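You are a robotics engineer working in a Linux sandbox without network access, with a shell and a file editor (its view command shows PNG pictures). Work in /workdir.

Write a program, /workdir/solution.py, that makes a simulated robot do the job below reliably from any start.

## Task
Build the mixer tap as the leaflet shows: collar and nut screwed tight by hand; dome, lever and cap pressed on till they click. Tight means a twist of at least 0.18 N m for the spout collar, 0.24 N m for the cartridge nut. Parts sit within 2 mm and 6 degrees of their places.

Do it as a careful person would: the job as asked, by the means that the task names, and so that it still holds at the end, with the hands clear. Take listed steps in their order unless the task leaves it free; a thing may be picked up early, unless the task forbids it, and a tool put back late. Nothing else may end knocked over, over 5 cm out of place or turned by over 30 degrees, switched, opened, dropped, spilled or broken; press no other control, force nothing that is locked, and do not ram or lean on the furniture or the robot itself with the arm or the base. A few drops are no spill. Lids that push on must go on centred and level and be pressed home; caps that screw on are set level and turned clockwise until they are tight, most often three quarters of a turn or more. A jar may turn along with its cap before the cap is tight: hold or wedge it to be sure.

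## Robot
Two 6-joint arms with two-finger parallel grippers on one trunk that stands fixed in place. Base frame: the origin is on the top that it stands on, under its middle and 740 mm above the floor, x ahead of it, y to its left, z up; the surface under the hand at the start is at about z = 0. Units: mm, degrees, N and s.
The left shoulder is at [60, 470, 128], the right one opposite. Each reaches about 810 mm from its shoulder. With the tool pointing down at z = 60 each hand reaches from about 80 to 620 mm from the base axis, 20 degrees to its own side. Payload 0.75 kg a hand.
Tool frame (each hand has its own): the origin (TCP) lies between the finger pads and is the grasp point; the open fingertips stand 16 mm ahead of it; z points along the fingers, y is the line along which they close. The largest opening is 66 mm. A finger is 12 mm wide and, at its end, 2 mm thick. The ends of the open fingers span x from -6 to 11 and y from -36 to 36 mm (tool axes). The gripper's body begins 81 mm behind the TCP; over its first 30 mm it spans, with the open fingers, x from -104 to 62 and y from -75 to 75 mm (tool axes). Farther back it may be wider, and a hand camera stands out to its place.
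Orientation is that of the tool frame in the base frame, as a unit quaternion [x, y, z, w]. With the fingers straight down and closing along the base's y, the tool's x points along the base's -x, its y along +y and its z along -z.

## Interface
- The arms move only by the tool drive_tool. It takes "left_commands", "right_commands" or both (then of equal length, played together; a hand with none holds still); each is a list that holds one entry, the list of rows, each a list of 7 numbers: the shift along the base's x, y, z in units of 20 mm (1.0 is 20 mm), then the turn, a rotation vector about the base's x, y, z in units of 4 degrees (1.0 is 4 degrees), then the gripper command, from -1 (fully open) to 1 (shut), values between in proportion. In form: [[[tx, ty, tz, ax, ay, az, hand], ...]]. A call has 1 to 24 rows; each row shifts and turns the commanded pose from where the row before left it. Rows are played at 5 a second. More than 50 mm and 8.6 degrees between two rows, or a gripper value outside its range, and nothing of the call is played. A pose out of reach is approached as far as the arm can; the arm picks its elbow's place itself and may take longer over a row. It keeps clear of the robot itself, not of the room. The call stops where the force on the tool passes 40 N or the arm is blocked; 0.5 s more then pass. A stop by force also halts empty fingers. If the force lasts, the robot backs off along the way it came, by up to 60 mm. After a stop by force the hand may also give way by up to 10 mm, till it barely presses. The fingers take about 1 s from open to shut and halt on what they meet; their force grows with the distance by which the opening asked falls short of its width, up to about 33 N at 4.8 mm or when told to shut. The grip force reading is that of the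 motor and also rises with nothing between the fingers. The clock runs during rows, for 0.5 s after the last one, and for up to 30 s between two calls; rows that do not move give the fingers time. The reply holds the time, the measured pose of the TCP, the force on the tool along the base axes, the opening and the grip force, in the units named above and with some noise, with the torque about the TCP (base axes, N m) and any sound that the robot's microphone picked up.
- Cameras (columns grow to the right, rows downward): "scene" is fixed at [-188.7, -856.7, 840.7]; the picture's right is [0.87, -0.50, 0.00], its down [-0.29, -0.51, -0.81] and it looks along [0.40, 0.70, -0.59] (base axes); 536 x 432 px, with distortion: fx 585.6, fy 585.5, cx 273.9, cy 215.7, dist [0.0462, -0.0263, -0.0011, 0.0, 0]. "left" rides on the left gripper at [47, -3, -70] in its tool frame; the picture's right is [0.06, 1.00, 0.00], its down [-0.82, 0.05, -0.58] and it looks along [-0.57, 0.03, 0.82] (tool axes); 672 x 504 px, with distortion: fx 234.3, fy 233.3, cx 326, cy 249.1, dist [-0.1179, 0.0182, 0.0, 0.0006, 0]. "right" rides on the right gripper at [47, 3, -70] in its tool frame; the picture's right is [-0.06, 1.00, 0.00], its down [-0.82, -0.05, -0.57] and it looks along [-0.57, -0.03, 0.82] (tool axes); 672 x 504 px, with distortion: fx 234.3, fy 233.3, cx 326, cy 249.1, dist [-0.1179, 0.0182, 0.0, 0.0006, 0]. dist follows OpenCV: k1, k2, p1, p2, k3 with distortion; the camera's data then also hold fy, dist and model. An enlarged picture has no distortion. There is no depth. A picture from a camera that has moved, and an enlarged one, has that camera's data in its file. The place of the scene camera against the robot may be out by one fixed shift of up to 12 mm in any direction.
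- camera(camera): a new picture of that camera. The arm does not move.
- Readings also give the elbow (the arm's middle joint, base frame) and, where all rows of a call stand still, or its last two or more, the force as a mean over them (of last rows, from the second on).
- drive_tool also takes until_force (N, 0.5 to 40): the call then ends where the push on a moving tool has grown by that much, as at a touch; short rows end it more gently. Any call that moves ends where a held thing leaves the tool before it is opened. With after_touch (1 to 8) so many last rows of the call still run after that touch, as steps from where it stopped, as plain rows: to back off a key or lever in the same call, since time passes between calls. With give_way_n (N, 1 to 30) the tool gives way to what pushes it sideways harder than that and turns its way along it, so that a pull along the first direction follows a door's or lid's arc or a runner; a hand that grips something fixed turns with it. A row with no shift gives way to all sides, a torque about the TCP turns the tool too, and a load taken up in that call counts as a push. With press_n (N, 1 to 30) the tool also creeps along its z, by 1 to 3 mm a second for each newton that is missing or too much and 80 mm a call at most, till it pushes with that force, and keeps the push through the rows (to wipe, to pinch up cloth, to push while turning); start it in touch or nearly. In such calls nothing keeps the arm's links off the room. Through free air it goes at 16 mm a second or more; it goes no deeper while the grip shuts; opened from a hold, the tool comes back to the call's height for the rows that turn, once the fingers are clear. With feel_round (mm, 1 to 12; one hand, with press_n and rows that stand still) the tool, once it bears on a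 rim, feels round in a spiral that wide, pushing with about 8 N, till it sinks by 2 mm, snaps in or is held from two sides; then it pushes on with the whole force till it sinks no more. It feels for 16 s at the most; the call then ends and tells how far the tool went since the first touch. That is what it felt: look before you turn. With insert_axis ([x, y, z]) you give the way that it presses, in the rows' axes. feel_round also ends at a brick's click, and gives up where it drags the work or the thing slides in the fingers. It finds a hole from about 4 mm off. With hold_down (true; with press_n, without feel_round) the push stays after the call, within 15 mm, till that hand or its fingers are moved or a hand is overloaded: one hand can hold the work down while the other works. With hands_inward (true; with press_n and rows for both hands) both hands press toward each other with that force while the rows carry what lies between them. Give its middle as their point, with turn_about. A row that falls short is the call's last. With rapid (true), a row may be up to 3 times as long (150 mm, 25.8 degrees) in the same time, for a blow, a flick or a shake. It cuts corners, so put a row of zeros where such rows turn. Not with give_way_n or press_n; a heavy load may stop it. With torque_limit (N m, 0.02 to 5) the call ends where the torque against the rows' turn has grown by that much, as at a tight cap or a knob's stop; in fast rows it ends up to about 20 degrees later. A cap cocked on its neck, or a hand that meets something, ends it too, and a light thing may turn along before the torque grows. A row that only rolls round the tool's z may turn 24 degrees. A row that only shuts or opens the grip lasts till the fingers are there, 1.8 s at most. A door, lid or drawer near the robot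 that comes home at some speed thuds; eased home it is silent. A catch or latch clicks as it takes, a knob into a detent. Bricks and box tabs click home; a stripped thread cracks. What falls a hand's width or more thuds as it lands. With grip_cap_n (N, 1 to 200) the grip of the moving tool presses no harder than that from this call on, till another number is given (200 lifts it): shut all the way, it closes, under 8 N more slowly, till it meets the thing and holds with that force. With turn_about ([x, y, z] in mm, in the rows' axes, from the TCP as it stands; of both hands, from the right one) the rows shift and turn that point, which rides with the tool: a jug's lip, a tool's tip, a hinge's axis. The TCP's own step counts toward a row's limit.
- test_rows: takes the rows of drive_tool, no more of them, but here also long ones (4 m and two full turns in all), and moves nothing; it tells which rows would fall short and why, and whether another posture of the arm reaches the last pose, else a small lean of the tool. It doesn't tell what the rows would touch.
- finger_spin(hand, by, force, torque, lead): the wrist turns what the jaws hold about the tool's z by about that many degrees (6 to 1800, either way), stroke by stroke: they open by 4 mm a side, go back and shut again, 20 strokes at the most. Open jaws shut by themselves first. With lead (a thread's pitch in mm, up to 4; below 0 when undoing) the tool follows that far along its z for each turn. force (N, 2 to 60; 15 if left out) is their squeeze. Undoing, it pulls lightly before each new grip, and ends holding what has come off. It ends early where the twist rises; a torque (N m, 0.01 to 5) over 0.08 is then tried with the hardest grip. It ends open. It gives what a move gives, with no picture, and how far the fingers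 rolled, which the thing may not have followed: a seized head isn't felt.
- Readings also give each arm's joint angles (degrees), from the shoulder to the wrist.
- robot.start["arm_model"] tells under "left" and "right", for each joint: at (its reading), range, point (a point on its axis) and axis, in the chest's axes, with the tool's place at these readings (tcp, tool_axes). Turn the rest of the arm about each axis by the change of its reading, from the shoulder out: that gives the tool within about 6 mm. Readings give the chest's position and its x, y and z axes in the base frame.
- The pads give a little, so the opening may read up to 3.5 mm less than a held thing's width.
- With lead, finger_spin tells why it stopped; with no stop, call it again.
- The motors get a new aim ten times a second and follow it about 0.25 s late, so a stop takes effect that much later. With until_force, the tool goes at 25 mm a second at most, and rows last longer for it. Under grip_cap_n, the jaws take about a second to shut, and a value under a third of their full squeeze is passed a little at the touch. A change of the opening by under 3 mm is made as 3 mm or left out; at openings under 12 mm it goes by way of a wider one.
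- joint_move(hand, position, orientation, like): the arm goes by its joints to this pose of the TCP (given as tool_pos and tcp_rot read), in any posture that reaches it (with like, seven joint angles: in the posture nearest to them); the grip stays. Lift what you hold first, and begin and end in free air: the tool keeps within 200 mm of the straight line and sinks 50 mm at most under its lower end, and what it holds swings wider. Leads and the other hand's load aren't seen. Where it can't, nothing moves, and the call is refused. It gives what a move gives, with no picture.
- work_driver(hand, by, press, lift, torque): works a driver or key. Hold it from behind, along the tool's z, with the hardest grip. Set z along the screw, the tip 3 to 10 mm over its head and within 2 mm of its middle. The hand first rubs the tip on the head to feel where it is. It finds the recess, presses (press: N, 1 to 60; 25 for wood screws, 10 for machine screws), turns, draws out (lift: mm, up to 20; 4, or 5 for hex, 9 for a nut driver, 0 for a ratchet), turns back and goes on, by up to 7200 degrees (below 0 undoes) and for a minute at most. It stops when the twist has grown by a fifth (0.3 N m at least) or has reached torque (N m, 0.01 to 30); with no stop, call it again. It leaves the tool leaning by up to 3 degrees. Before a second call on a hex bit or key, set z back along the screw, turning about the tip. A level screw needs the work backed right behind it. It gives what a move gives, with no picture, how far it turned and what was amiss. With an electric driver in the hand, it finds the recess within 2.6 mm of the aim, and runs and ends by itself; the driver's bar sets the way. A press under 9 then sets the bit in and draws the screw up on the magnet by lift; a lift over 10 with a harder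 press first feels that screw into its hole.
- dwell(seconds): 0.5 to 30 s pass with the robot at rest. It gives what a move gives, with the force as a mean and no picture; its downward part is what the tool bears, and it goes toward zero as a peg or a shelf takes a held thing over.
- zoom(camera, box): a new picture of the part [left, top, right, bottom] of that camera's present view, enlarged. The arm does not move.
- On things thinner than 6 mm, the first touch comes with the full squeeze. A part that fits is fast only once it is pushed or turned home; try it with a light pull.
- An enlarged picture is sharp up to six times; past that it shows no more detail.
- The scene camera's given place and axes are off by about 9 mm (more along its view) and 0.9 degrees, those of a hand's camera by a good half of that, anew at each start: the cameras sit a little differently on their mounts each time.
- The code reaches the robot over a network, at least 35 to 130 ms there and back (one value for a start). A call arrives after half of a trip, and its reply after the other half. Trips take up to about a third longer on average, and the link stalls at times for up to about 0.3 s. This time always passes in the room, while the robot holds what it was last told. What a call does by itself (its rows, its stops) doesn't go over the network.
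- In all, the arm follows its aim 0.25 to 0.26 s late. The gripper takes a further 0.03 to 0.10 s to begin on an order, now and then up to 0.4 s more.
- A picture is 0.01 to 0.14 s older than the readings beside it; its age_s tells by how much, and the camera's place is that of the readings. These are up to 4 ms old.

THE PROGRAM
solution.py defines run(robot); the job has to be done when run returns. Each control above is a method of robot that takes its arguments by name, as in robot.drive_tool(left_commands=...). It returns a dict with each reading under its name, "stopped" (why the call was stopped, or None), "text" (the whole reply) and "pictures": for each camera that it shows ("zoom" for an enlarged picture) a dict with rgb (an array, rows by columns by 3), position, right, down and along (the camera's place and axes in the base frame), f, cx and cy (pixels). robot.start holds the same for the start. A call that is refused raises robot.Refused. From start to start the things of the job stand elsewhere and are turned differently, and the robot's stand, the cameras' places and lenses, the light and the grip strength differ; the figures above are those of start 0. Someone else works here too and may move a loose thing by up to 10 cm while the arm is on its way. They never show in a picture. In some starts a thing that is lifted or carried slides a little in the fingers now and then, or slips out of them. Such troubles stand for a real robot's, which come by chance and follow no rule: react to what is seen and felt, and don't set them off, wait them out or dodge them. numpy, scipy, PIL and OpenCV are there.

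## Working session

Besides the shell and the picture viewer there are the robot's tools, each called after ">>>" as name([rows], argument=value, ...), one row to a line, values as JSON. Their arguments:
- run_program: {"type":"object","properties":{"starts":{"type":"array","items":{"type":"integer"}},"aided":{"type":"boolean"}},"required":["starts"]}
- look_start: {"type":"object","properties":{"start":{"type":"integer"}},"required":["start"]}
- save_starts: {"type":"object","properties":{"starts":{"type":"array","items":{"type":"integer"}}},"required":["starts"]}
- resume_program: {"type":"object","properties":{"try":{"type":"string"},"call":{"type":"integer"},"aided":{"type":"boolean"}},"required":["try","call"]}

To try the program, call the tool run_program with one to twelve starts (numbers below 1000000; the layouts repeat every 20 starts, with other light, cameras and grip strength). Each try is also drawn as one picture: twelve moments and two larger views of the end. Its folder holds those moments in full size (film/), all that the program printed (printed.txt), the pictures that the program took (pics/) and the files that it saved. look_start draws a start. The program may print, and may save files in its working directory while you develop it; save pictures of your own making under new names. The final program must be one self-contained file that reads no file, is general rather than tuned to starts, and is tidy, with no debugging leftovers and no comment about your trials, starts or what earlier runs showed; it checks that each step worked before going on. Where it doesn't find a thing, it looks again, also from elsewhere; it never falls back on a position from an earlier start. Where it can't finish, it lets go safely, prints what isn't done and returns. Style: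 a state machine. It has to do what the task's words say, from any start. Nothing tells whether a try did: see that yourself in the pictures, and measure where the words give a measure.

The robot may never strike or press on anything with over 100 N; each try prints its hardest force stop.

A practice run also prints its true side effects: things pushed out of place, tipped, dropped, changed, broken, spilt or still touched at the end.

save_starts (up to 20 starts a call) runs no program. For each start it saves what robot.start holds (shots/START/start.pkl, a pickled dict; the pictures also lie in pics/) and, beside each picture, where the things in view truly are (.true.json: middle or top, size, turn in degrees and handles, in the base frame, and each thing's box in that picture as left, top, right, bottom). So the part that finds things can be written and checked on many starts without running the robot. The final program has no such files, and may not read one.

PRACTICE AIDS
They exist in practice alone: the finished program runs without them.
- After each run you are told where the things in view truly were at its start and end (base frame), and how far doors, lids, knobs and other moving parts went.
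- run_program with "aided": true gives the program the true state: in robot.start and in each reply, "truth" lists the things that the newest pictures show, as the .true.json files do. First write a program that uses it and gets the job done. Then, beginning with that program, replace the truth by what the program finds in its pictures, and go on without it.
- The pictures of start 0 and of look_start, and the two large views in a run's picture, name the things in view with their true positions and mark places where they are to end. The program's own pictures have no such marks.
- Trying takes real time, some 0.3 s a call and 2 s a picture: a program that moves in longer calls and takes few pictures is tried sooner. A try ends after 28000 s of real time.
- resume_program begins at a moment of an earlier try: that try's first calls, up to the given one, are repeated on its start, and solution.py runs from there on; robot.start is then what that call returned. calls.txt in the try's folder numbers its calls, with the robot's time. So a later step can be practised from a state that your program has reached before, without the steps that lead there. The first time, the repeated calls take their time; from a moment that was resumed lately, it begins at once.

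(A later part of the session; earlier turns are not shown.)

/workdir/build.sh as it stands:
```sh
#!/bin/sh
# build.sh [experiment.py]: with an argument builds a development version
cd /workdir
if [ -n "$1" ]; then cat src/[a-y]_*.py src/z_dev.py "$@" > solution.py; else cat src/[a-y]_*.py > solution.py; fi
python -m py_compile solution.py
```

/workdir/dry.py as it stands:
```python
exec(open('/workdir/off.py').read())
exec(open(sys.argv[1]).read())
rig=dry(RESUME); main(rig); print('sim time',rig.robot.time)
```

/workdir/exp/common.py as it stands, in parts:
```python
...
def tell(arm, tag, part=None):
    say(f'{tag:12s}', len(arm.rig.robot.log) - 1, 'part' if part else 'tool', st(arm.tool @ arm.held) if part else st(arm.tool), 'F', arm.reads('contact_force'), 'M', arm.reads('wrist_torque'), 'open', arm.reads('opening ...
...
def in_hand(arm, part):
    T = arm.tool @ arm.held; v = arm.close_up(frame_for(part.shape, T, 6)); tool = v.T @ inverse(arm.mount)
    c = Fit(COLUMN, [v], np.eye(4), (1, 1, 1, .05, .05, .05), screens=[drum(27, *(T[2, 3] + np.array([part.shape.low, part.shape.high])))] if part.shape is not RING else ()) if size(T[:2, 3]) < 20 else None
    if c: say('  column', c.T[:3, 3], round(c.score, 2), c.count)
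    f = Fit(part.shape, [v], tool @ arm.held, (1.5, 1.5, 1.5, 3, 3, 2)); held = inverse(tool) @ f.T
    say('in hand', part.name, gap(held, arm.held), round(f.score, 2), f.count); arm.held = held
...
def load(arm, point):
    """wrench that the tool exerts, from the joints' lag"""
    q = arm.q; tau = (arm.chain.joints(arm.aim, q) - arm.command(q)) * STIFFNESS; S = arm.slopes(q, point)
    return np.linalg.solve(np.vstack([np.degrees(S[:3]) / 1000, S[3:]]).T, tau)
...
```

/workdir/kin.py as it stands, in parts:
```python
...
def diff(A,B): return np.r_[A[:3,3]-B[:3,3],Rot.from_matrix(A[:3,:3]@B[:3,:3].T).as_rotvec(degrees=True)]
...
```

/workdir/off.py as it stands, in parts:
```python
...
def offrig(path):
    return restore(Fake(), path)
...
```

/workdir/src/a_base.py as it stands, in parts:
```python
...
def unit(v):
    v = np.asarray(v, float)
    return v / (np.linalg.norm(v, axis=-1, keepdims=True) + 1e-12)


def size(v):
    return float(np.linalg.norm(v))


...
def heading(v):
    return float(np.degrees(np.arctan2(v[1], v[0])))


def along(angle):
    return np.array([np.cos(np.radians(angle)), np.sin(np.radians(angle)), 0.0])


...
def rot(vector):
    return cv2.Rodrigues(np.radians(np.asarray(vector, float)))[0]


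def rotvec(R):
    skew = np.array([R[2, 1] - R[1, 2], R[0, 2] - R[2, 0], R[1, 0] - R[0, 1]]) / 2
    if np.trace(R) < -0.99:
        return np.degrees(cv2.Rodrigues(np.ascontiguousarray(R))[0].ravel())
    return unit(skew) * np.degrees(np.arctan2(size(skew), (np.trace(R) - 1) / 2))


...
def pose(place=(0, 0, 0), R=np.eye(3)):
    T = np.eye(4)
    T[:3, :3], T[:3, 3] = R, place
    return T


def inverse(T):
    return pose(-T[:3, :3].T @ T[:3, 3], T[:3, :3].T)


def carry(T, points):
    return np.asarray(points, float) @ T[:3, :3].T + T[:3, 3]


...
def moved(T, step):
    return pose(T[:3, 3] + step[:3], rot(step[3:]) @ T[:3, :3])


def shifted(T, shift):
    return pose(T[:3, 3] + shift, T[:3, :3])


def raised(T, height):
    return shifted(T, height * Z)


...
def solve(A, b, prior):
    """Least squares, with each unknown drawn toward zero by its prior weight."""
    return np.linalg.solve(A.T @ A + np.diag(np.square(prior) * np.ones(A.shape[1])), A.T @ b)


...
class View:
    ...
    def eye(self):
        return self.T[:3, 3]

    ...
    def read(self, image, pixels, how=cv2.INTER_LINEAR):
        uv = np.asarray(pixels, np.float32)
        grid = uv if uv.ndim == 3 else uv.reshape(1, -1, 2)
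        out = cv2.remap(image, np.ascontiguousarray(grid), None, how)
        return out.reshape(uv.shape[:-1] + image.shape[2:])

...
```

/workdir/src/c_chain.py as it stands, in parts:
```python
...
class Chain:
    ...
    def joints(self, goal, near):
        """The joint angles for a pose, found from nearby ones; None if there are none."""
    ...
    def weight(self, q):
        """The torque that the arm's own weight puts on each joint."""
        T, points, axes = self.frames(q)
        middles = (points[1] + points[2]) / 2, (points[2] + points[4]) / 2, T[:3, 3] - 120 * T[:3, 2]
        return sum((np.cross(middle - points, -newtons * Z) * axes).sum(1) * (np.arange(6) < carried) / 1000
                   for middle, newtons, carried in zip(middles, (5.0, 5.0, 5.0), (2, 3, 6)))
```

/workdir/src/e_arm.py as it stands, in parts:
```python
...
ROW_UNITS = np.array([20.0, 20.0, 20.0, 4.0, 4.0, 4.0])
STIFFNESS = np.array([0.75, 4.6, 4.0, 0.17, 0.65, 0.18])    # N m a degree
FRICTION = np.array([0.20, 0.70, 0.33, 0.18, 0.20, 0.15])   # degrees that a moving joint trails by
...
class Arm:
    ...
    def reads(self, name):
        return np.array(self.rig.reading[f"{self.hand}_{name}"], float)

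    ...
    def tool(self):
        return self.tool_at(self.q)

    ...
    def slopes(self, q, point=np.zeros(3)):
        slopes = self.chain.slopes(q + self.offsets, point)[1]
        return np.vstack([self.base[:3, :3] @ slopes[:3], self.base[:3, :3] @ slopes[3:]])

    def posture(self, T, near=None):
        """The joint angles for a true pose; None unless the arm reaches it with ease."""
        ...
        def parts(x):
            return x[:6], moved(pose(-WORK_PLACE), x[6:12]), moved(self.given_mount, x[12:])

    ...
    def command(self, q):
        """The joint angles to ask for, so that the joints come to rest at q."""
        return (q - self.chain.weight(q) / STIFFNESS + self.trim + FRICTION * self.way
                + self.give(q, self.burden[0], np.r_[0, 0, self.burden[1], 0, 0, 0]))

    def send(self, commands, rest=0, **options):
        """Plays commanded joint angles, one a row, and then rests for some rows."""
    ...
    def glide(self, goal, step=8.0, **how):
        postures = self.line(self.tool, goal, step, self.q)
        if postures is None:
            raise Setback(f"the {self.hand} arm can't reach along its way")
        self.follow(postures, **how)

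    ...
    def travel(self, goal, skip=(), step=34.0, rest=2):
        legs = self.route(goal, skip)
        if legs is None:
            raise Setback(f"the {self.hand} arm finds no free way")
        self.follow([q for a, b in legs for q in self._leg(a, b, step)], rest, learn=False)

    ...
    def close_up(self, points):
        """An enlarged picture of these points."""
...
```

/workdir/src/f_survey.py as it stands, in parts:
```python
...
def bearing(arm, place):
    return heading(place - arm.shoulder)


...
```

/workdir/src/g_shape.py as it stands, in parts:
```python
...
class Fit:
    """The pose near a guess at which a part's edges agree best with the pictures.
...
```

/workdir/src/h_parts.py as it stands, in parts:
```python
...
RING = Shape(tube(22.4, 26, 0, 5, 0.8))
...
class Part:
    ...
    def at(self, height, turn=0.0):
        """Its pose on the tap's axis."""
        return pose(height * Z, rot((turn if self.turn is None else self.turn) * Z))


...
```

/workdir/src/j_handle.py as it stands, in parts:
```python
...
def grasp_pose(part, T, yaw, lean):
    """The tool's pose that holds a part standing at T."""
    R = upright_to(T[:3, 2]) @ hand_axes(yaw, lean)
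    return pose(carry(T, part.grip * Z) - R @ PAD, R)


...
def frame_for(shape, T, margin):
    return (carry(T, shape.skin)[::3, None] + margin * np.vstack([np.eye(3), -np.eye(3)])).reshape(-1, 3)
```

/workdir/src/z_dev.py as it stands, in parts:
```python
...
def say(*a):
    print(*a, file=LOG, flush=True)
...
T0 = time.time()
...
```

```bash
cd /workdir; cat > t13.py <<'EOF'
exec(open('/workdir/off.py').read())
from scipy.spatial.transform import Rotation as Ro
def series(run, ck):
    rig=offrig(ck); log=pickle.load(open(f'runs/{run}/log.pkl','rb')); out=[]
    for n,kw,r in log[1:]:
        if n!='drive_tool': continue
        rig.reading=r
        for arm in rig.arms:
            rows=kw.get(arm.hand+'_commands')
            if not rows: continue
            path=[arm.aim]
            for row in rows[0]: arm.aim=moved(arm.aim,np.array(row[:6])*ROW_UNITS); path.append(arm.aim)
            out.append(dict(arm=arm,aim=arm.aim.copy(),q=arm.q,path=path,r=r,rows=rows[0],run=run))
    return out
if __name__=='__main__':
    D=series('015_start0','runs/010_start0/ck_survey.pkl')+series('011_start0','runs/010_start0/ck_survey.pkl')
    D=[d for d in D if not np.any(d['rows'][-1][:6])]
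    def Qq(n): return lambda R: Ro.from_quat(np.round(Ro.from_matrix(R).as_quat()/n)*n).as_matrix()
    def Qe(s,n): return lambda R: Ro.from_euler(s,np.round(Ro.from_matrix(R).as_euler(s,True)/n)*n,True).as_matrix()
    def Qv(n): return lambda R: rot(np.round(rotvec(R)/n)*n)
    def Qa(a,b,n):
        def f(R):
            u=unit(np.round(R[:,a]/n)*n); v=np.round(R[:,b]/n)*n; v=unit(v-u*(u@v)); M=np.zeros((3,3)); M[:,a]=u; M[:,b]=v; c=3-a-b; M[:,c]=np.cross(M[:,(c+1)%3],M[:,(c+2)%3]); return M
        return f
    C={'quat.01':Qq(.01),'quat.005':Qq(.005),'rv1':Qv(1),'zy':Qa(2,1,.01),'zx':Qa(2,0,.01),'yz':Qa(1,2,.01),'xz':Qa(0,2,.01)}
    for s in ('xyz','XYZ','zyz','zxz','yxz','YXZ'):
        C[s]=Qe(s,1)
    e=np.array([rotvec(d['arm'].chain.tool(d['q']-d['arm'].chain.weight(d['q'])/STIFFNESS)[:3,:3]@d['aim'][:3,:3].T) for d in D])
    for h in ('left','right'):
        m=np.array([d['arm'].hand==h for d in D]); e[m]-=e[m].mean(0)
    print(len(D),e.std(0))
    for k,Q in C.items():
        x=np.array([rotvec(Q(d['aim'][:3,:3])@d['aim'][:3,:3].T) for d in D])
        print(k,[round(np.corrcoef(x[:,i],e[:,i])[0,1],2) for i in range(3)], (e-x).std(0))
EOF
python t13.py
```

```text
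84 [0.37 0.24 0.21]
quat.01 [np.float64(-0.21), np.float64(0.15), np.float64(-0.08)] [0.53 0.35 0.39]
quat.005 [np.float64(0.05), np.float64(-0.04), np.float64(0.25)] [0.39 0.29 0.24]
rv1 [np.float64(-0.08), np.float64(0.12), np.float64(-0.29)] [0.42 0.34 0.35]
zy [np.float64(0.15), np.float64(-0.03), np.float64(0.27)] [0.39 0.3  0.24]
zx [np.float64(0.11), np.float64(0.05), np.float64(-0.12)] [0.39 0.29 0.28]
yz [np.float64(0.2), np.float64(-0.11), np.float64(0.42)] [0.38 0.31 0.21]
xz [np.float64(0.0), np.float64(-0.02), np.float64(-0.1)] [0.4  0.29 0.28]
xyz [np.float64(0.01), np.float64(0.03), np.float64(0.09)] [0.44 0.36 0.4 ]
XYZ [np.float64(0.05), np.float64(0.1), np.float64(0.22)] [0.43 0.33 0.31]
zyz [np.float64(0.06), np.float64(-0.25), np.float64(0.4)] [0.45 0.36 0.34]
zxz [np.float64(0.06), np.float64(-0.25), np.float64(0.4)] [0.45 0.36 0.34]
yxz [np.float64(-0.38), np.float64(-0.24), np.float64(-0.21)] [0.53 0.44 0.41]
YXZ [np.float64(0.04), np.float64(0.17), np.float64(0.23)] [0.44 0.33 0.29]
```

```bash
cd /workdir; cat > exp/e5.py <<'EOF'
RESUME='/workdir/runs/010_start0/ck_survey.pkl'
def main(rig):
    part = rig.parts[0]; arm = rig.arms[1]
    goal = grasp_pose(part, pose(200 * Z), bearing(arm, np.zeros(3)) + 10, 28); qg = arm.posture(goal); arm.travel(qg, rest=3)
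    A0 = arm.aim.copy(); T0 = arm.chain.tool(arm.q)
    for ax in (2, 1, 0):
        A0 = arm.aim.copy(); T0 = arm.chain.tool(arm.q); q0 = arm.q; c0 = arm.chain.joints(A0, q0)
        for k in range(1, 25):
            A = A0 @ pose(R=rot(np.eye(3)[ax] * 0.12 * k)); c = arm.chain.joints(A, arm.q); arm.send([c], rest=1)
            D = inverse(T0) @ arm.chain.tool(arm.q)
            say(ax, round(0.12 * k, 2), rotvec(D[:3, :3]), D[:3, 3], 'cmd', c - c0, 'q', arm.q - q0, arm.reads('tcp_rot').round(3).tolist())
EOF
./build.sh exp/common.py exp/e5.py; python dry.py exp/e5.py | head -2
```

```text
2 0.12 [-0.   -0.    0.12] [0. 0. 0.] cmd [-0.   -0.    0.    0.    0.    0.12] q [-0.   -0.    0.    0.   -0.    0.12] [-0.087, 0.99, -0.012, 0.107]
2 0.24 [-0.   -0.    0.24] [0. 0. 0.] cmd [-0.   -0.    0.    0.    0.    0.24] q [-0.   -0.    0.    0.   -0.    0.24] [-0.087, 0.99, -0.012, 0.107]Exception ignored on flushing sys.stdout:
BrokenPipeError: [Errno 32] Broken pipe
```

>>> resume_program(try="010_start0", call=32)

```text
start 0: the program ran to its end; ended at 151 s after 73 calls; force stops 0; side effects: none; picture: runs/016_start0/film.png
truly, at the start (base frame, mm): slide ring middle [470.0, 255.0, 27.0], turned 180.0 degrees; tap spout middle [416.0, 155.0, 52.0], turned -90.0 degrees; slide ring middle [380.0, 255.0, 27.0], turned 180.0 degrees; tap cartridge middle [479.0, -133.0, 54.0], turned 5.0 degrees; spout collar middle [261.0, 224.0, 19.0], turned 115.0 degrees; cartridge nut middle [420.0, -175.0, 23.0], turned -90.0 degrees; dome cover middle [488.0, -208.0, 22.0], turned -101.0 degrees; tap lever middle [447.0, -275.0, 32.0], turned -90.0 degrees; lever cap middle [330.0, -265.0, 26.0], turned -90.0 degrees; tap body middle [370.0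, -15.0, 87.0], turned -90.0 degrees; tap parts board middle [370.0, -15.0, 31.0], turned -90.0 degrees; mixer tap leaflet middle [672.0, -90.0, 133.0], turned -93.0 degrees
truly, at the end (base frame, mm): slide ring middle [470.0, 255.0, 27.0], turned 180.0 degrees; tap spout middle [416.0, 155.0, 52.0], turned -90.0 degrees; slide ring middle [380.0, 255.0, 27.0], turned 180.0 degrees; tap cartridge middle [479.0, -133.0, 54.0], turned 5.0 degrees; spout collar middle [261.0, 224.0, 19.0], turned 115.0 degrees; cartridge nut middle [420.0, -175.0, 23.0], turned -90.0 degrees; dome cover middle [488.0, -208.0, 22.0], turned -101.0 degrees; tap lever middle [447.0, -275.0, 32.0], turned -90.0 degrees; lever cap middle [330.0, -265.0, 26.0], turned -90.0 degrees; tap body middle [370.0, -15.0, 87.0], turned -90.0 degrees; tap parts board middle [370.0, -15.0, 31.0], turned -90.0 degrees; mixer tap leaflet middle [672.0, -90.0, 133.0], turned -93.0 degrees
```

```bash
cd /workdir; cut -c1-150 runs/016_start0/log.txt
```

```text
2 0.12 [ 0.02 -0.04  0.06] [ 0.04 -0.51 -0.24] cmd [-0.   -0.    0.    0.    0.    0.12] q [-0.06 -0.04  0.04  0.02 -0.03  0.  ] [-0.489, 0.839, 0.156
2 0.24 [ 0.02 -0.06  0.06] [-0.04 -0.53 -0.52] cmd [-0.   -0.    0.    0.    0.    0.24] q [-0.07 -0.07  0.04  0.02 -0.02 -0.  ] [-0.489, 0.839, 0.156
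2 0.36 [ 0.03 -0.1   0.06] [-0.09 -0.49 -1.08] cmd [-0.   -0.    0.    0.    0.    0.36] q [-0.07 -0.14  0.06  0.01 -0.01 -0.  ] [-0.489, 0.839, 0.156
2 0.48 [0.   0.05 0.35] [ 0.26 -0.4  -1.38] cmd [-0.   -0.    0.    0.    0.    0.48] q [-0.08 -0.14 -0.01  0.01  0.2   0.3 ] [-0.487, 0.841, 0.156, 0
2 0.6 [0.01 0.01 0.34] [ 0.13 -0.38 -1.63] cmd [-0.  -0.   0.   0.   0.   0.6] q [-0.08 -0.16 -0.03  0.01  0.2   0.3 ] [-0.487, 0.841, 0.156, 0.179]
2 0.72 [0.02 0.01 0.36] [ 0.11 -0.55 -1.53] cmd [-0.   -0.    0.    0.    0.    0.72] q [-0.09 -0.14 -0.03  0.01  0.19  0.3 ] [-0.487, 0.841, 0.156, 0
2 0.84 [ 0.03 -0.03  0.45] [ 0.01 -0.51 -1.86] cmd [-0.   -0.    0.    0.    0.    0.84] q [-0.09 -0.18 -0.02  0.    0.18  0.4 ] [-0.486, 0.841, 0.156
2 0.96 [ 0.02 -0.03  0.65] [-0.03 -0.5  -2.57] cmd [-0.   -0.    0.    0.    0.    0.96] q [-0.1  -0.24 -0.05  0.    0.28  0.6 ] [-0.484, 0.842, 0.156
2 1.08 [ 0.03 -0.05  0.64] [-0.24 -0.48 -2.82] cmd [-0.   -0.    0.    0.    0.    1.08] q [-0.1  -0.24 -0.11  0.    0.31  0.6 ] [-0.484, 0.842, 0.157
2 1.2 [ 0.02 -0.06  0.92] [-0.27 -0.31 -2.99] cmd [-0.  -0.   0.   0.   0.   1.2] q [-0.09 -0.26 -0.11  0.01  0.32  0.9 ] [-0.483, 0.843, 0.158, 0.178
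2 1.32 [ 0.04 -0.09  0.98] [-0.35 -0.9  -3.23] cmd [-0.   -0.    0.    0.    0.    1.32] q [-0.16 -0.27 -0.12  0.02  0.32  0.9 ] [-0.482, 0.843, 0.158
2 1.44 [ 0.03 -0.08  0.98] [-0.4  -0.86 -3.51] cmd [-0.   -0.    0.    0.    0.    1.44] q [-0.16 -0.28 -0.17  0.02  0.38  0.9 ] [-0.482, 0.843, 0.158
2 1.56 [ 0.06 -0.16  1.28] [-0.77 -1.05 -3.98] cmd [-0.   -0.    0.    0.    0.    1.56] q [-0.18 -0.3  -0.22  0.01  0.38  1.2 ] [-0.48, 0.844, 0.158,
2 1.68 [ 0.06 -0.18  1.38] [-0.85 -1.04 -4.15] cmd [-0.   -0.    0.    0.    0.    1.68] q [-0.18 -0.32 -0.23  0.01  0.38  1.3 ] [-0.479, 0.845, 0.159
2 1.8 [ 0.06 -0.19  1.38] [-0.9  -1.03 -4.23] cmd [-0.  -0.   0.   0.   0.   1.8] q [-0.18 -0.32 -0.23  0.01  0.38  1.3 ] [-0.479, 0.845, 0.159, 0.178
2 1.92 [ 0.08 -0.29  1.68] [-1.07 -1.05 -4.32] cmd [-0.   -0.    0.    0.    0.    1.92] q [-0.18 -0.36 -0.17  0.01  0.27  1.6 ] [-0.476, 0.846, 0.159
2 2.04 [ 0.07 -0.28  1.68] [-1.04 -0.97 -4.33] cmd [-0.   -0.    0.    0.    0.    2.04] q [-0.17 -0.37 -0.17  0.01  0.27  1.6 ] [-0.476, 0.846, 0.159
2 2.16 [ 0.07 -0.28  1.68] [-1.03 -1.01 -4.44] cmd [-0.   -0.    0.    0.    0.    2.16] q [-0.18 -0.38 -0.17  0.01  0.28  1.6 ] [-0.476, 0.846, 0.159
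2 2.28 [ 0.09 -0.36  1.88] [-1.16 -1.08 -4.57] cmd [-0.   -0.    0.    0.    0.    2.28] q [-0.18 -0.42 -0.12  0.01  0.19  1.8 ] [-0.475, 0.847, 0.16,
2 2.4 [ 0.09 -0.36  1.88] [-1.16 -1.08 -4.57] cmd [-0.  -0.   0.   0.   0.   2.4] q [-0.18 -0.42 -0.12  0.01  0.19  1.8 ] [-0.475, 0.847, 0.16, 0.179]
2 2.52 [ 0.1  -0.36  1.88] [-1.14 -1.12 -4.68] cmd [-0.   -0.    0.    0.    0.    2.52] q [-0.19 -0.43 -0.12  0.01  0.2   1.8 ] [-0.475, 0.847, 0.16,
2 2.64 [-0.33 -0.45  2.21] [-1.49  0.23 -4.71] cmd [-0.   -0.    0.    0.    0.    2.64] q [-0.2  -0.43 -0.12  0.5   0.19  1.9 ] [-0.473, 0.847, 0.164
2 2.76 [-0.33 -0.46  2.22] [-1.4   0.2  -4.82] cmd [-0.   -0.    0.    0.    0.    2.76] q [-0.21 -0.47 -0.07  0.5   0.17  1.9 ] [-0.472, 0.848, 0.164
2 2.88 [-0.33 -0.47  2.22] [-1.44  0.2  -4.9 ] cmd [-0.   -0.    0.    0.    0.    2.88] q [-0.21 -0.47 -0.08  0.5   0.17  1.9 ] [-0.472, 0.848, 0.164
1 0.12 [-0.04  0.23  0.33] [ 0.63 -0.06 -0.45] cmd [ 0.    0.08 -0.16 -0.03  0.2   0.03] q [-0.03 -0.   -0.08  0.02  0.32  0.3 ] [-0.47, 0.849, 0.164,
1 0.24 [-0.05  0.25  0.32] [ 0.46 -0.1  -0.72] cmd [ 0.01  0.16 -0.32 -0.05  0.39  0.05] q [-0.04  0.02 -0.18  0.02  0.41  0.3 ] [-0.47, 0.849, 0.164,
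1 0.36 [-0.03  0.2   0.32] [ 0.37 -0.18 -1.08] cmd [ 0.01  0.25 -0.48 -0.08  0.59  0.08] q [-0.06 -0.03 -0.16  0.01  0.4   0.3 ] [-0.47, 0.849, 0.164,
1 0.48 [-0.03  0.18  0.32] [ 0.28 -0.16 -1.24] cmd [ 0.01  0.33 -0.65 -0.11  0.78  0.11] q [-0.06 -0.04 -0.17  0.01  0.4   0.3 ] [-0.47, 0.849, 0.164,
1 0.6 [-0.02  0.16  0.32] [ 0.07 -0.22 -1.4 ] cmd [ 0.02  0.41 -0.81 -0.13  0.98  0.13] q [-0.06 -0.03 -0.23  0.01  0.43  0.3 ] [-0.47, 0.849, 0.164, 
1 0.72 [0.17 0.49 0.62] [ 0.3  -0.66 -3.26] cmd [ 0.02  0.5  -0.97 -0.16  1.18  0.16] q [-0.06 -0.02 -0.63 -0.29  1.12  0.8 ] [-0.468, 0.851, 0.162, 0
1 0.84 [0.11 0.28 0.65] [-0.91 -0.53 -4.11] cmd [ 0.02  0.58 -1.13 -0.19  1.37  0.19] q [-0.08 -0.01 -0.84 -0.2   1.11  0.8 ] [-0.468, 0.851, 0.163, 0
1 0.96 [0.11 0.27 0.65] [-0.96 -0.52 -4.19] cmd [ 0.03  0.66 -1.3  -0.21  1.57  0.21] q [-0.08 -0.02 -0.84 -0.2   1.11  0.8 ] [-0.468, 0.851, 0.163, 0
1 1.08 [0.41 0.53 0.51] [-0.96 -1.22 -6.08] cmd [ 0.03  0.75 -1.46 -0.24  1.77  0.24] q [-0.07 -0.02 -1.24 -0.6   1.72  0.9 ] [-0.469, 0.851, 0.16, 0.
1 1.2 [0.4  0.52 0.51] [-1.09 -1.17 -6.05] cmd [ 0.04  0.83 -1.63 -0.26  1.97  0.27] q [-0.07 -0.   -1.27 -0.59  1.72  0.9 ] [-0.469, 0.851, 0.16, 0.1
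1 1.32 [0.39 0.54 0.47] [-1.84 -1.05 -7.18] cmd [ 0.04  0.92 -1.79 -0.29  2.16  0.29] q [-0.07  0.06 -1.63 -0.6   2.03  0.9 ] [-0.47, 0.851, 0.159, 0.
1 1.44 [0.38 0.6  0.47] [-1.71 -1.05 -7.14] cmd [ 0.04  1.   -1.96 -0.32  2.36  0.32] q [-0.08  0.08 -1.66 -0.6   2.1   0.9 ] [-0.47, 0.851, 0.159, 0.
1 1.56 [0.38 0.6  0.47] [-1.71 -1.05 -7.14] cmd [ 0.05  1.09 -2.12 -0.34  2.56  0.34] q [-0.08  0.08 -1.66 -0.6   2.1   0.9 ] [-0.47, 0.851, 0.159, 0.
1 1.68 [0.29 1.11 0.45] [-0.66 -0.79 -7.06] cmd [ 0.05  1.17 -2.29 -0.37  2.76  0.37] q [-0.07  0.23 -1.94 -0.6   2.74  0.9 ] [-0.47, 0.851, 0.158, 0.
1 1.8 [0.29 1.15 0.45] [-0.58 -0.78 -7.09] cmd [ 0.05  1.26 -2.46 -0.39  2.95  0.39] q [-0.07  0.25 -1.97 -0.59  2.81  0.9 ] [-0.47, 0.852, 0.158, 0.1
1 1.92 [0.28 1.15 0.44] [-0.83 -0.81 -7.05] cmd [ 0.06  1.34 -2.62 -0.42  3.15  0.42] q [-0.08  0.3  -2.06 -0.6   2.84  0.9 ] [-0.47, 0.852, 0.158, 0.
1 2.04 [0.29 1.11 0.54] [-0.96 -0.78 -7.3 ] cmd [ 0.06  1.43 -2.79 -0.44  3.35  0.44] q [-0.08  0.28 -2.07 -0.59  2.84  1.  ] [-0.47, 0.852, 0.158, 0.
1 2.16 [0.28 1.15 0.53] [-1.06 -0.72 -7.38] cmd [ 0.06  1.52 -2.96 -0.47  3.55  0.47] q [-0.07  0.31 -2.16 -0.59  2.93  1.  ] [-0.47, 0.852, 0.158, 0.
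1 2.28 [0.18 1.69 0.48] [-0.61 -0.46 -7.47] cmd [ 0.07  1.6  -3.13 -0.49  3.75  0.49] q [-0.07  0.6  -2.73 -0.59  3.75  1.  ] [-0.471, 0.852, 0.156, 0
1 2.4 [0.18 1.69 0.48] [-0.92 -0.53 -7.48] cmd [ 0.07  1.69 -3.29 -0.51  3.94  0.52] q [-0.08  0.67 -2.85 -0.6   3.81  1.  ] [-0.471, 0.852, 0.156, 0.
1 2.52 [0.18 1.72 0.49] [-0.89 -0.69 -7.02] cmd [ 0.07  1.78 -3.46 -0.54  4.14  0.54] q [-0.09  0.73 -2.88 -0.6   3.8   1.  ] [-0.471, 0.852, 0.157, 0
1 2.64 [0.18 1.71 0.49] [-0.95 -0.65 -6.99] cmd [ 0.08  1.87 -3.63 -0.56  4.34  0.57] q [-0.08  0.74 -2.88 -0.59  3.8   1.  ] [-0.471, 0.852, 0.157, 0
1 2.76 [0.19 1.7  0.49] [-1.11 -0.72 -7.06] cmd [ 0.08  1.96 -3.8  -0.59  4.54  0.59] q [-0.09  0.76 -2.94 -0.6   3.82  1.  ] [-0.471, 0.852, 0.157, 0
1 2.88 [0.09 2.31 0.44] [-1.35 -0.79 -6.93] cmd [ 0.09  2.04 -3.97 -0.61  4.74  0.62] q [-0.11  1.28 -3.89 -0.61  4.87  1.  ] [-0.472, 0.853, 0.155, 0
0 0.12 [ 0.  0. -0.] [-0.19 -0.08  0.  ] cmd [ 0.05 -0.01  0.01 -0.15 -0.02  0.1 ] q [-0.01  0.04 -0.08 -0.    0.04 -0.  ] [-0.472, 0.853, 0.155, 0.16
0 0.24 [ 0.  0. -0.] [-0.19 -0.08  0.  ] cmd [ 0.1  -0.02  0.02 -0.3  -0.04  0.2 ] q [-0.01  0.04 -0.08 -0.    0.04 -0.  ] [-0.472, 0.853, 0.155, 0.16
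0 0.36 [0.54 0.01 0.26] [-0.27 -1.75 -0.05] cmd [ 0.16 -0.03  0.03 -0.45 -0.06  0.3 ] q [ 0.02  0.06 -0.12 -0.59 -0.    0.5 ] [-0.47, 0.855, 0.151, 0.
0 0.48 [0.54 0.   0.26] [-0.32 -1.7  -0.02] cmd [ 0.21 -0.05  0.04 -0.6  -0.08  0.4 ] q [ 0.03  0.06 -0.13 -0.59 -0.01  0.5 ] [-0.47, 0.855, 0.151, 0.
0 0.6 [ 0.54 -0.01  0.35] [-0.5  -1.73  0.01] cmd [ 0.26 -0.06  0.05 -0.76 -0.11  0.5 ] q [ 0.03  0.1  -0.19 -0.59  0.01  0.6 ] [-0.47, 0.855, 0.151, 
0 0.72 [ 0.86 -0.24  0.2 ] [-1.07 -2.43  0.32] cmd [ 0.31 -0.07  0.05 -0.91 -0.13  0.61] q [ 0.08  0.06 -0.07 -0.91 -0.36  0.6 ] [-0.47, 0.854, 0.149,
0 0.84 [ 0.85 -0.22  0.2 ] [-1.   -2.36  0.4 ] cmd [ 0.36 -0.08  0.06 -1.06 -0.15  0.71] q [ 0.08  0.07 -0.06 -0.91 -0.35  0.6 ] [-0.47, 0.854, 0.149,
0 0.96 [ 1.21 -0.14  0.12] [-0.88 -1.92  0.73] cmd [ 0.41 -0.09  0.07 -1.21 -0.17  0.81] q [ 0.3   0.08 -0.06 -1.4  -0.36  0.9 ] [-0.47, 0.854, 0.147,
0 1.08 [ 1.21 -0.15  0.11] [-0.89 -1.79  0.75] cmd [ 0.47 -0.1   0.08 -1.36 -0.18  0.91] q [ 0.32  0.08 -0.07 -1.4  -0.36  0.9 ] [-0.47, 0.855, 0.146,
0 1.2 [ 1.2  -0.15  0.11] [-0.95 -1.74  0.78] cmd [ 0.52 -0.11  0.09 -1.51 -0.2   1.01] q [ 0.32  0.08 -0.07 -1.39 -0.37  0.9 ] [-0.47, 0.855, 0.146, 
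0 1.32 [ 1.2  -0.15  0.11] [-0.95 -1.74  0.78] cmd [ 0.57 -0.12  0.1  -1.66 -0.22  1.11] q [ 0.32  0.08 -0.07 -1.39 -0.37  0.9 ] [-0.47, 0.855, 0.146,
0 1.44 [ 1.54 -0.1   0.09] [-0.83 -2.24  0.88] cmd [ 0.62 -0.13  0.1  -1.82 -0.24  1.22] q [ 0.41  0.09 -0.08 -1.8  -0.37  1.1 ] [-0.47, 0.855, 0.144,
0 1.56 [ 1.53 -0.08  0.07] [-0.96 -2.13  0.99] cmd [ 0.67 -0.14  0.11 -1.97 -0.26  1.32] q [ 0.42  0.14 -0.15 -1.8  -0.33  1.1 ] [-0.47, 0.855, 0.144,
0 1.68 [1.52 0.01 0.07] [-0.66 -2.08  0.96] cmd [ 0.73 -0.15  0.12 -2.12 -0.28  1.42] q [ 0.42  0.14 -0.16 -1.79 -0.23  1.1 ] [-0.47, 0.855, 0.144, 0.
0 1.8 [ 1.52 -0.02  0.07] [-0.79 -2.09  0.92] cmd [ 0.78 -0.16  0.13 -2.27 -0.3   1.52] q [ 0.42  0.14 -0.17 -1.79 -0.25  1.1 ] [-0.47, 0.855, 0.144, 
0 1.92 [ 2.   -0.14  0.32] [-0.93 -1.7   2.14] cmd [ 0.83 -0.17  0.14 -2.42 -0.31  1.62] q [ 0.7   0.14  0.03 -2.4  -0.65  1.8 ] [-0.467, 0.857, 0.14,
0 2.04 [ 2.   -0.12  0.33] [-0.84 -1.75  2.2 ] cmd [ 0.88 -0.18  0.14 -2.58 -0.33  1.73] q [ 0.69  0.14  0.04 -2.4  -0.64  1.8 ] [-0.467, 0.857, 0.14,
0 2.16 [ 2.4  -0.06  0.28] [-0.66 -2.41  2.25] cmd [ 0.93 -0.19  0.15 -2.73 -0.35  1.83] q [ 0.78  0.14  0.04 -2.87 -0.63  2.  ] [-0.467, 0.857, 0.137
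0 2.28 [2.38 0.05 0.23] [-0.32 -1.95  2.37] cmd [ 0.99 -0.19  0.16 -2.88 -0.36  1.93] q [ 0.83  0.14  0.04 -2.89 -0.54  2.  ] [-0.467, 0.857, 0.137, 0
0 2.4 [2.38 0.05 0.23] [-0.32 -1.95  2.37] cmd [ 1.04 -0.2   0.17 -3.03 -0.38  2.03] q [ 0.83  0.14  0.04 -2.89 -0.54  2.  ] [-0.467, 0.857, 0.137, 0.
0 2.52 [2.46 0.06 0.18] [-0.3  -2.11  2.34] cmd [ 1.09 -0.21  0.17 -3.18 -0.4   2.14] q [ 0.85  0.14  0.04 -2.99 -0.53  2.  ] [-0.467, 0.857, 0.136, 0
0 2.64 [ 2.6 -0.   0.1] [-0.57 -1.7   2.52] cmd [ 1.14 -0.22  0.18 -3.34 -0.41  2.24] q [ 0.96  0.14  0.05 -3.18 -0.63  2.1 ] [-0.468, 0.856, 0.135, 0
0 2.76 [2.6  0.01 0.1 ] [-0.53 -1.71  2.6 ] cmd [ 1.2  -0.23  0.19 -3.49 -0.43  2.34] q [ 0.96  0.15  0.05 -3.18 -0.63  2.1 ] [-0.468, 0.856, 0.135, 0
0 2.88 [ 2.61 -0.02  0.11] [-0.45 -1.73  2.81] cmd [ 1.25 -0.24  0.2  -3.64 -0.44  2.44] q [ 0.97  0.13  0.14 -3.18 -0.73  2.1 ] [-0.468, 0.856, 0.135
real 101 cpu 2 {'drive_tool': 100, 'n_drive_tool': 73}
```

```bash
cd /workdir; cat > t14.py <<'EOF'
__name__='x'
exec(open('/workdir/t13.py').read())
DD=[series('016_start0','runs/010_start0/ck_survey.pkl'),[d for d in series('015_start0','runs/010_start0/ck_survey.pkl')[1:] if d['arm'].hand=='right']]
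D=DD[0]+DD[1]
A=np.array([d['aim'][:3,:3] for d in D])
e=np.array([rotvec(d['arm'].chain.tool(d['q'])[:3,:3]@d['aim'][:3,:3].T) for d in D])
pair=np.ones(len(D)-1,bool); pair[len(DD[0])-1]=False
de=np.diff(e,axis=0)[pair]; print(de.std(0))
def Qq(n): return lambda R: Ro.from_quat(np.round(Ro.from_matrix(R).as_quat()/n)*n).as_matrix()
def Qe(s,n): return lambda R: Ro.from_euler(s,np.round(Ro.from_matrix(R).as_euler(s)/n)*n).as_matrix()
def Qv(n): return lambda R: Ro.from_rotvec(np.round(Ro.from_matrix(R).as_rotvec()/n)*n).as_matrix()
def Qa(a,b,n):
    def f(R):
        u=unit(np.round(R[...,a]/n)*n); v=np.round(R[...,b]/n)*n; v=unit(v-u*(u*v).sum(-1,keepdims=True)); M=np.zeros(R.shape); M[...,a]=u; M[...,b]=v; c=3-a-b; M[...,c]=np.cross(M[...,(c+1)%3],M[...,(c+2)%3]); return M
    return f
def Qm(n):
    def f(R):
        u,_,vt=np.linalg.svd(np.round(R/n)*n); return u@vt
    return f
C={'quat.01':Qq(.01),'quat.005':Qq(.005),'rv':Qv(.01),'m':Qm(.01),'xyz':Qe('xyz',.01),'XYZ':Qe('XYZ',.01)}
for a in range(3):
    for b in range(3):
        if a!=b: C['xyz'[a]+'xyz'[b]]=Qa(a,b,.01)
g=np.arange(-.3,.31,.06); G=np.stack(np.meshgrid(g,g,g),-1).reshape(-1,3); O=Ro.from_rotvec(np.radians(G)).as_matrix()
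R=(A[None]@O[:,None]).reshape(-1,3,3)
for k,Q in C.items():
    M=Q(R)@R.transpose(0,2,1); x=np.degrees(np.stack([M[:,2,1],M[:,0,2],M[:,1,0]],-1)).reshape(len(G),len(D),3)
    dx=np.diff(x,axis=1)[:,pair]; s=np.sqrt(((de-dx)**2).mean((1,2))); i=s.argmin(); print(k,G[i],round(s[i],3),round(s[len(G)//2],3))
EOF
python t14.py
```

```text
[0.13 0.14 0.13]
quat.01 [ 0.06 -0.06  0.12] 0.245 0.271
quat.005 [-0.3   0.12  0.3 ] 0.179 0.23
rv [-0.3  -0.3  -0.06] 0.184 0.202
m [0.24 0.18 0.06] 0.15 0.169
xyz [-0.24  0.06 -0.12] 0.17 0.204
XYZ [-0.3   0.06 -0.12] 0.193 0.228
xy [-0.12  0.24  0.06] 0.172 0.196
xz [-0.18  0.18  0.06] 0.173 0.207
yx [-0.12  0.24  0.06] 0.176 0.198
yz [-0.3  -0.24 -0.24] 0.177 0.204
zx [-0.3  -0.18  0.12] 0.181 0.213
zy [-0.3  -0.18 -0.24] 0.182 0.214
```

```bash
cd /workdir
cat >> exp/common.py <<'EOF'
def slide(arm, shifts, rest=2, **kw):
    """pure translations of the command"""
    A = arm.aim; q = arm.q
    arm.send([arm.chain.joints(shifted(A, arm.base[:3, :3].T @ s), q) for s in shifts], rest, **kw)
def aim_in(arm, goal, point, within=0.6, tries=6):
    qg = arm.posture(goal, arm.q); S = arm.slopes(qg, point)
    side = unit(S[:3, 0]); d = np.linalg.solve(S, np.r_[-7 * Z + 2.0 * side, 0, 0, 0]); way = np.sign(d) * (np.abs(d) > 0.08)
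    arm.way = way; A = arm.chain.tool(arm.command(qg)); band = 2 * FRICTION * way
    for k in range(tries):
        c = arm.chain.joints(A, qg); back = c - d - band
        arm.send([back, back, c - 0.7 * d, c - 0.3 * d, c], rest=1)
        miss = carry(goal, point) - carry(arm.tool, point); say('     pass', -miss)
        if size(miss[:2]) < within and abs(miss[2]) < 2: return True
        A = shifted(A, arm.base[:3, :3].T @ miss * (1.0 if k == 0 else 0.6))
    return False
EOF
cat > exp/e5.py <<'EOF'
RESUME='/workdir/runs/011_start0/ck_ring_over.pkl'
def main(rig):
    part = rig.parts[0]; arm = rig.arms[0]
    v = arm.close_up(frame_for(part.shape, arm.tool @ arm.held, 6)); tool = v.T @ inverse(arm.mount); arm.held = inverse(tool) @ Fit(RING, [v], tool @ arm.held, (2, 2, 2, 5, 5, 1)).T; say(arm.held[:3, 3])
    turn = heading((arm.tool @ arm.held)[:3, 0]); C = np.array([-0.25, -0.4, 0])
    b = bearing(arm, np.zeros(3))
    for r, a, z in ((0, 0, 14), (0, 0, 14), (0, 0, 4), (1.2, 0, 4), (1.2, 90, 4), (1.8, 180, 4), (1.8, 270, 4), (2.4, 90, 4), (2.4, 0, 4), (3, 270, 4)):
        goal = shifted(part.at(part.entry + z, turn), C + r * along(b + a)) @ inverse(arm.held)
        say('TRIAL', r, a, C + r * along(b + a)); arm.glide(raised(goal, 5), 4, rest=0, learn=False)
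        aim_in(arm, goal, arm.held[:3, 3])
        slide(arm, [-2 * k * Z for k in (1, 2)], rest=0); tell(arm, 'down 4', part)
        slide(arm, [-2 * k * Z for k in (1, 2, 3)], rest=1); tell(arm, 'down 10', part)
        if z < 10: in_hand(arm, part)
        arm.glide(raised(arm.tool, 14), 4, rest=0, learn=False)
EOF
./build.sh exp/common.py exp/e5.py; python dry.py exp/e5.py > /tmp/o.txt; head -8 /tmp/o.txt; tail -1 /tmp/o.txt
```

```text
[ 4.57 -2.25 18.51]
TRIAL 0 0 [-0.25 -0.4   0.  ]
     pass [-0.  0. -0.]
down 4       3 part [  -0.29   -0.34  173.      0.     -0.   -113.76] F [ 3.  -3.7  1. ] M [ 0.07  0.05 -0.02] open 0.0 33.3
down 10      4 part [  -0.36   -0.25  167.01    0.     -0.   -113.77] F [ 3.  -3.7  1. ] M [ 0.07  0.05 -0.02] open 0.0 33.3
TRIAL 0 0 [-0.25 -0.4   0.  ]
     pass [-0.  0. -0.]
down 4       8 part [  -0.29   -0.34  173.      0.     -0.   -113.76] F [ 3.  -3.7  1. ] M [ 0.07  0.05 -0.02] open 0.0 33.3
sim time 68.0
```

>>> resume_program(try="011_start0", call=51)

```text
start 0: the program ran to its end; ended at 262 s after 89 calls; force stops 0; side effects: mixer ring1 is still touched; picture: runs/017_start0/film.png
truly, at the start (base frame, mm): slide ring middle [470.0, 255.0, 27.0], turned 180.0 degrees; tap spout middle [416.0, 155.0, 52.0], turned -90.0 degrees; slide ring middle [380.0, 255.0, 27.0], turned 180.0 degrees; tap cartridge middle [479.0, -133.0, 54.0], turned 5.0 degrees; spout collar middle [261.0, 224.0, 19.0], turned 115.0 degrees; cartridge nut middle [420.0, -175.0, 23.0], turned -90.0 degrees; dome cover middle [488.0, -208.0, 22.0], turned -101.0 degrees; tap lever middle [447.0, -275.0, 32.0], turned -90.0 degrees; lever cap middle [330.0, -265.0, 26.0], turned -90.0 degrees; tap body middle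 [370.0, -15.0, 87.0], turned -90.0 degrees; tap parts board middle [370.0, -15.0, 31.0], turned -90.0 degrees; mixer tap leaflet middle [672.0, -90.0, 133.0], turned -93.0 degrees
truly, at the end (base frame, mm): slide ring middle [470.0, 255.0, 27.0], turned 180.0 degrees; tap spout middle [416.0, 155.0, 52.0], turned -90.0 degrees; slide ring middle [366.0, -19.0, 183.0], turned 66.0 degrees; tap cartridge middle [479.0, -133.0, 54.0], turned 5.0 degrees; spout collar middle [261.0, 224.0, 19.0], turned 115.0 degrees; cartridge nut middle [420.0, -175.0, 23.0], turned -90.0 degrees; dome cover middle [488.0, -208.0, 22.0], turned -101.0 degrees; tap lever middle [447.0, -275.0, 32.0], turned -90.0 degrees; lever cap middle [330.0, -265.0, 26.0], turned -90.0 degrees; tap body middle [370.0, -15.0, 87.0], turned -90.0 degrees; tap parts board middle [370.0, -15.0, 31.0], turned -90.0 degrees; mixer tap leaflet middle [672.0, -90.0, 133.0], turned -93.0 degrees
```

```bash
cd /workdir; cut -c1-130 runs/017_start0/log.txt | grep -v column
```

```text
[ 3.94 -0.64 15.22]
TRIAL 0 0 [-0.25 -0.4   0.  ]
     pass [-1.05 -1.44 -1.03]
     pass [-0.34 -0.6  -0.77]
     pass [ 0.07 -0.54  2.8 ]
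     pass [ 0.39  0.49 -2.51]
     pass [-0.57 -0.56 -0.03]
     pass [ 0.08 -0.47  0.76]
down 4       9 part [  -1.05   -0.75  174.89   -0.59   -0.18 -113.83] F [ 2.2 -2.8  0.8] M [0.09 0.09 0.02] open 50.2 32.6
down 10      10 part [  -1.47   -0.01  166.61   -0.59    0.08 -113.79] F [ 1.6 -3.7  1.4] M [0.1  0.08 0.03] open 50.2 32.7
TRIAL 0 0 [-0.25 -0.4   0.  ]
     pass [-1.5  -1.95  0.01]
     pass [-0.49 -0.52 -1.31]
     pass [-0.03 -0.79  2.68]
     pass [-0.25 -0.17  0.09]
down 4       17 part [  -0.4    -0.63  174.78   -0.56   -0.16 -113.62] F [ 2.1 -2.5  1.3] M [0.08 0.05 0.03] open 50.2 33.2
down 10      18 part [  -1.19    0.68  165.84   -0.53    0.24 -113.59] F [ 3.1 -4.1  1.6] M [ 0.12  0.07 -0.01] open 50.2 32.7
TRIAL 0 0 [-0.25 -0.4   0.  ]
     pass [-1.76 -1.82  2.76]
     pass [-0.44  0.04 -4.29]
     pass [ 0.53 -0.84  0.4 ]
     pass [-0.14 -0.03  0.5 ]
down 4       25 part [  -0.63    0.28  162.39   -0.41    0.06 -113.82] F [ 2.6 -3.6  1.6] M [0.08 0.06 0.  ] open 50.2 32.8
down 10      26 part [  -0.84    0.16  157.28   -0.39   -0.04 -113.82] F [ 2.  -3.4  0.8] M [0.05 0.04 0.01] open 50.2 32.9
in hand lower slide ring [ 0.13  0.03 -0.27  0.15  0.25 -0.07] 0.51 226
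TRIAL 1.2 0 [ 0.39 -1.42  0.  ]
     pass [-1.61 -3.02  5.67]
     pass [-0.23 -0.16 -5.03]
     pass [ 0.67  0.55 -5.09]
     pass [-0.56  0.38 -3.73]
     pass [0.07 0.06 1.11]
down 4       35 part [  -0.37   -1.73  163.81   -0.55   -0.11 -113.62] F [ 3.2 -3.7  1.9] M [ 0.06  0.09 -0.02] open 50.2 32.6
down 10      36 part [  -0.05   -1.88  161.84   -0.55   -0.65 -113.58] F [ 2.5 -2.9  5. ] M [0.16 0.1  0.01] open 50.2 33.3
in hand lower slide ring [-0.13 -0.03  0.28 -0.04 -0.07  0.02] 0.61 226
TRIAL 1.2 90 [0.77 0.24 0.  ]
     pass [-2.43 -2.15  1.16]
     pass [ 1.02 -0.33 -0.12]
     pass [ 0.51  0.22 -1.74]
down 4       43 part [   0.72   -0.05  161.45   -0.67   -0.12 -113.67] F [ 3.3 -4.3  1.2] M [ 0.06  0.07 -0.04] open 50.2 33.1
down 10      44 part [  -0.51    0.25  155.51   -0.71    0.02 -113.64] F [ 3.3 -4.5  2.1] M [0.08 0.11 0.02] open 50.2 33.1
in hand lower slide ring [ 0.1  -0.02 -0.28 -0.04 -0.13  0.02] 0.49 225
TRIAL 1.8 180 [-1.21  1.12  0.  ]
     pass [-2.18 -2.37  0.08]
     pass [ 0.65  0.09 -1.6 ]
     pass [ 0.18 -0.15 -0.16]
down 4       51 part [  -1.46    1.06  163.33   -0.61    0.05 -113.65] F [ 1.7 -4.   1.7] M [ 0.1   0.09 -0.02] open 50.2 32.7
down 10      52 part [  -1.16    0.31  158.21   -0.58   -0.34 -113.64] F [ 4.  -5.5  2. ] M [ 0.    0.04 -0.04] open 50.2 33.2
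in hand lower slide ring [-0.29  0.06  0.49  0.01 -0.23 -0.  ] 0.54 228
TRIAL 1.8 270 [-1.77 -1.36  0.  ]
     pass [-2.36 -2.5   5.23]
     pass [ 0.39  0.48 -3.69]
     pass [ 0.88  0.44 -1.31]
     pass [-0.52  0.22 -1.64]
down 4       60 part [  -2.51   -1.56  163.76   -0.39   -0.22 -113.74] F [ 2.  -2.2  1.3] M [0.07 0.07 0.01] open 50.2 33.3
down 10      61 part [  -1.29   -0.69  157.49   -0.16   -0.27 -113.64] F [ 2.9 -3.5  2.1] M [0.08 0.05 0.03] open 50.2 32.7
in hand lower slide ring [ 0.01  0.07 -0.13 -0.29 -0.09  0.13] 0.52 226
TRIAL 2.4 90 [1.78 0.88 0.  ]
     pass [-1.94 -2.7   4.57]
     pass [ 0.04  0.55 -3.9 ]
     pass [ 0.2   0.11 -0.07]
down 4       68 part [   2.3     0.29  165.73   -0.42   -0.35 -113.81] F [ 1.8 -2.7  2. ] M [ 0.04  0.08 -0.03] open 50.2 32.6
down 10      69 part [  -0.23    0.    157.21   -0.45   -0.08 -113.91] F [ 1.9 -3.5  0.7] M [ 0.12  0.06 -0.02] open 50.2 32.6
in hand lower slide ring [ 0.29 -0.05 -0.3   0.21  0.6  -0.1 ] 0.51 224
TRIAL 2.4 0 [ 1.03 -2.43  0.  ]
     pass [-1.89 -2.55  0.32]
     pass [ 0.29  0.47 -3.38]
     pass [ 0.33 -0.33  0.67]
down 4       76 part [   0.94   -2.84  164.44   -0.52    0.13 -113.83] F [ 2.7 -4.   1.5] M [ 0.05  0.09 -0.02] open 50.2 33.1
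down 10      77 part [   0.82   -2.93  163.31   -0.53   -0.54 -113.82] F [ 2.  -3.1  6.1] M [0.18 0.1  0.  ] open 50.2 32.8
in hand lower slide ring [-0.12 -0.07  0.26  0.04 -0.1  -0.01] 0.62 232
TRIAL 3 270 [-2.79 -2.    0.  ]
     pass [-2.89 -2.53  2.6 ]
     pass [ 0.5   0.52 -3.62]
     pass [2.22 0.43 0.96]
     pass [-0.61 -0.39  0.42]
     pass [-0.33 -0.49  1.24]
down 4       86 part [  -3.42   -2.62  162.85   -0.55   -0.22 -113.64] F [ 2.9 -3.7  3.3] M [0.12 0.06 0.05] open 50.2 32.8
down 10      87 part [  -2.7    -3.64  163.16   -0.56   -1.1  -113.61] F [ 2.7 -3.7  6.4] M [0.22 0.06 0.05] open 50.2 33.1
in hand lower slide ring [-0.03  0.02  0.06  0.11  0.02 -0.05] 0.62 233
real 384 cpu 10 {'zoom': 10, 'n_zoom': 9, 'drive_tool': 272, 'n_drive_tool': 80}
```

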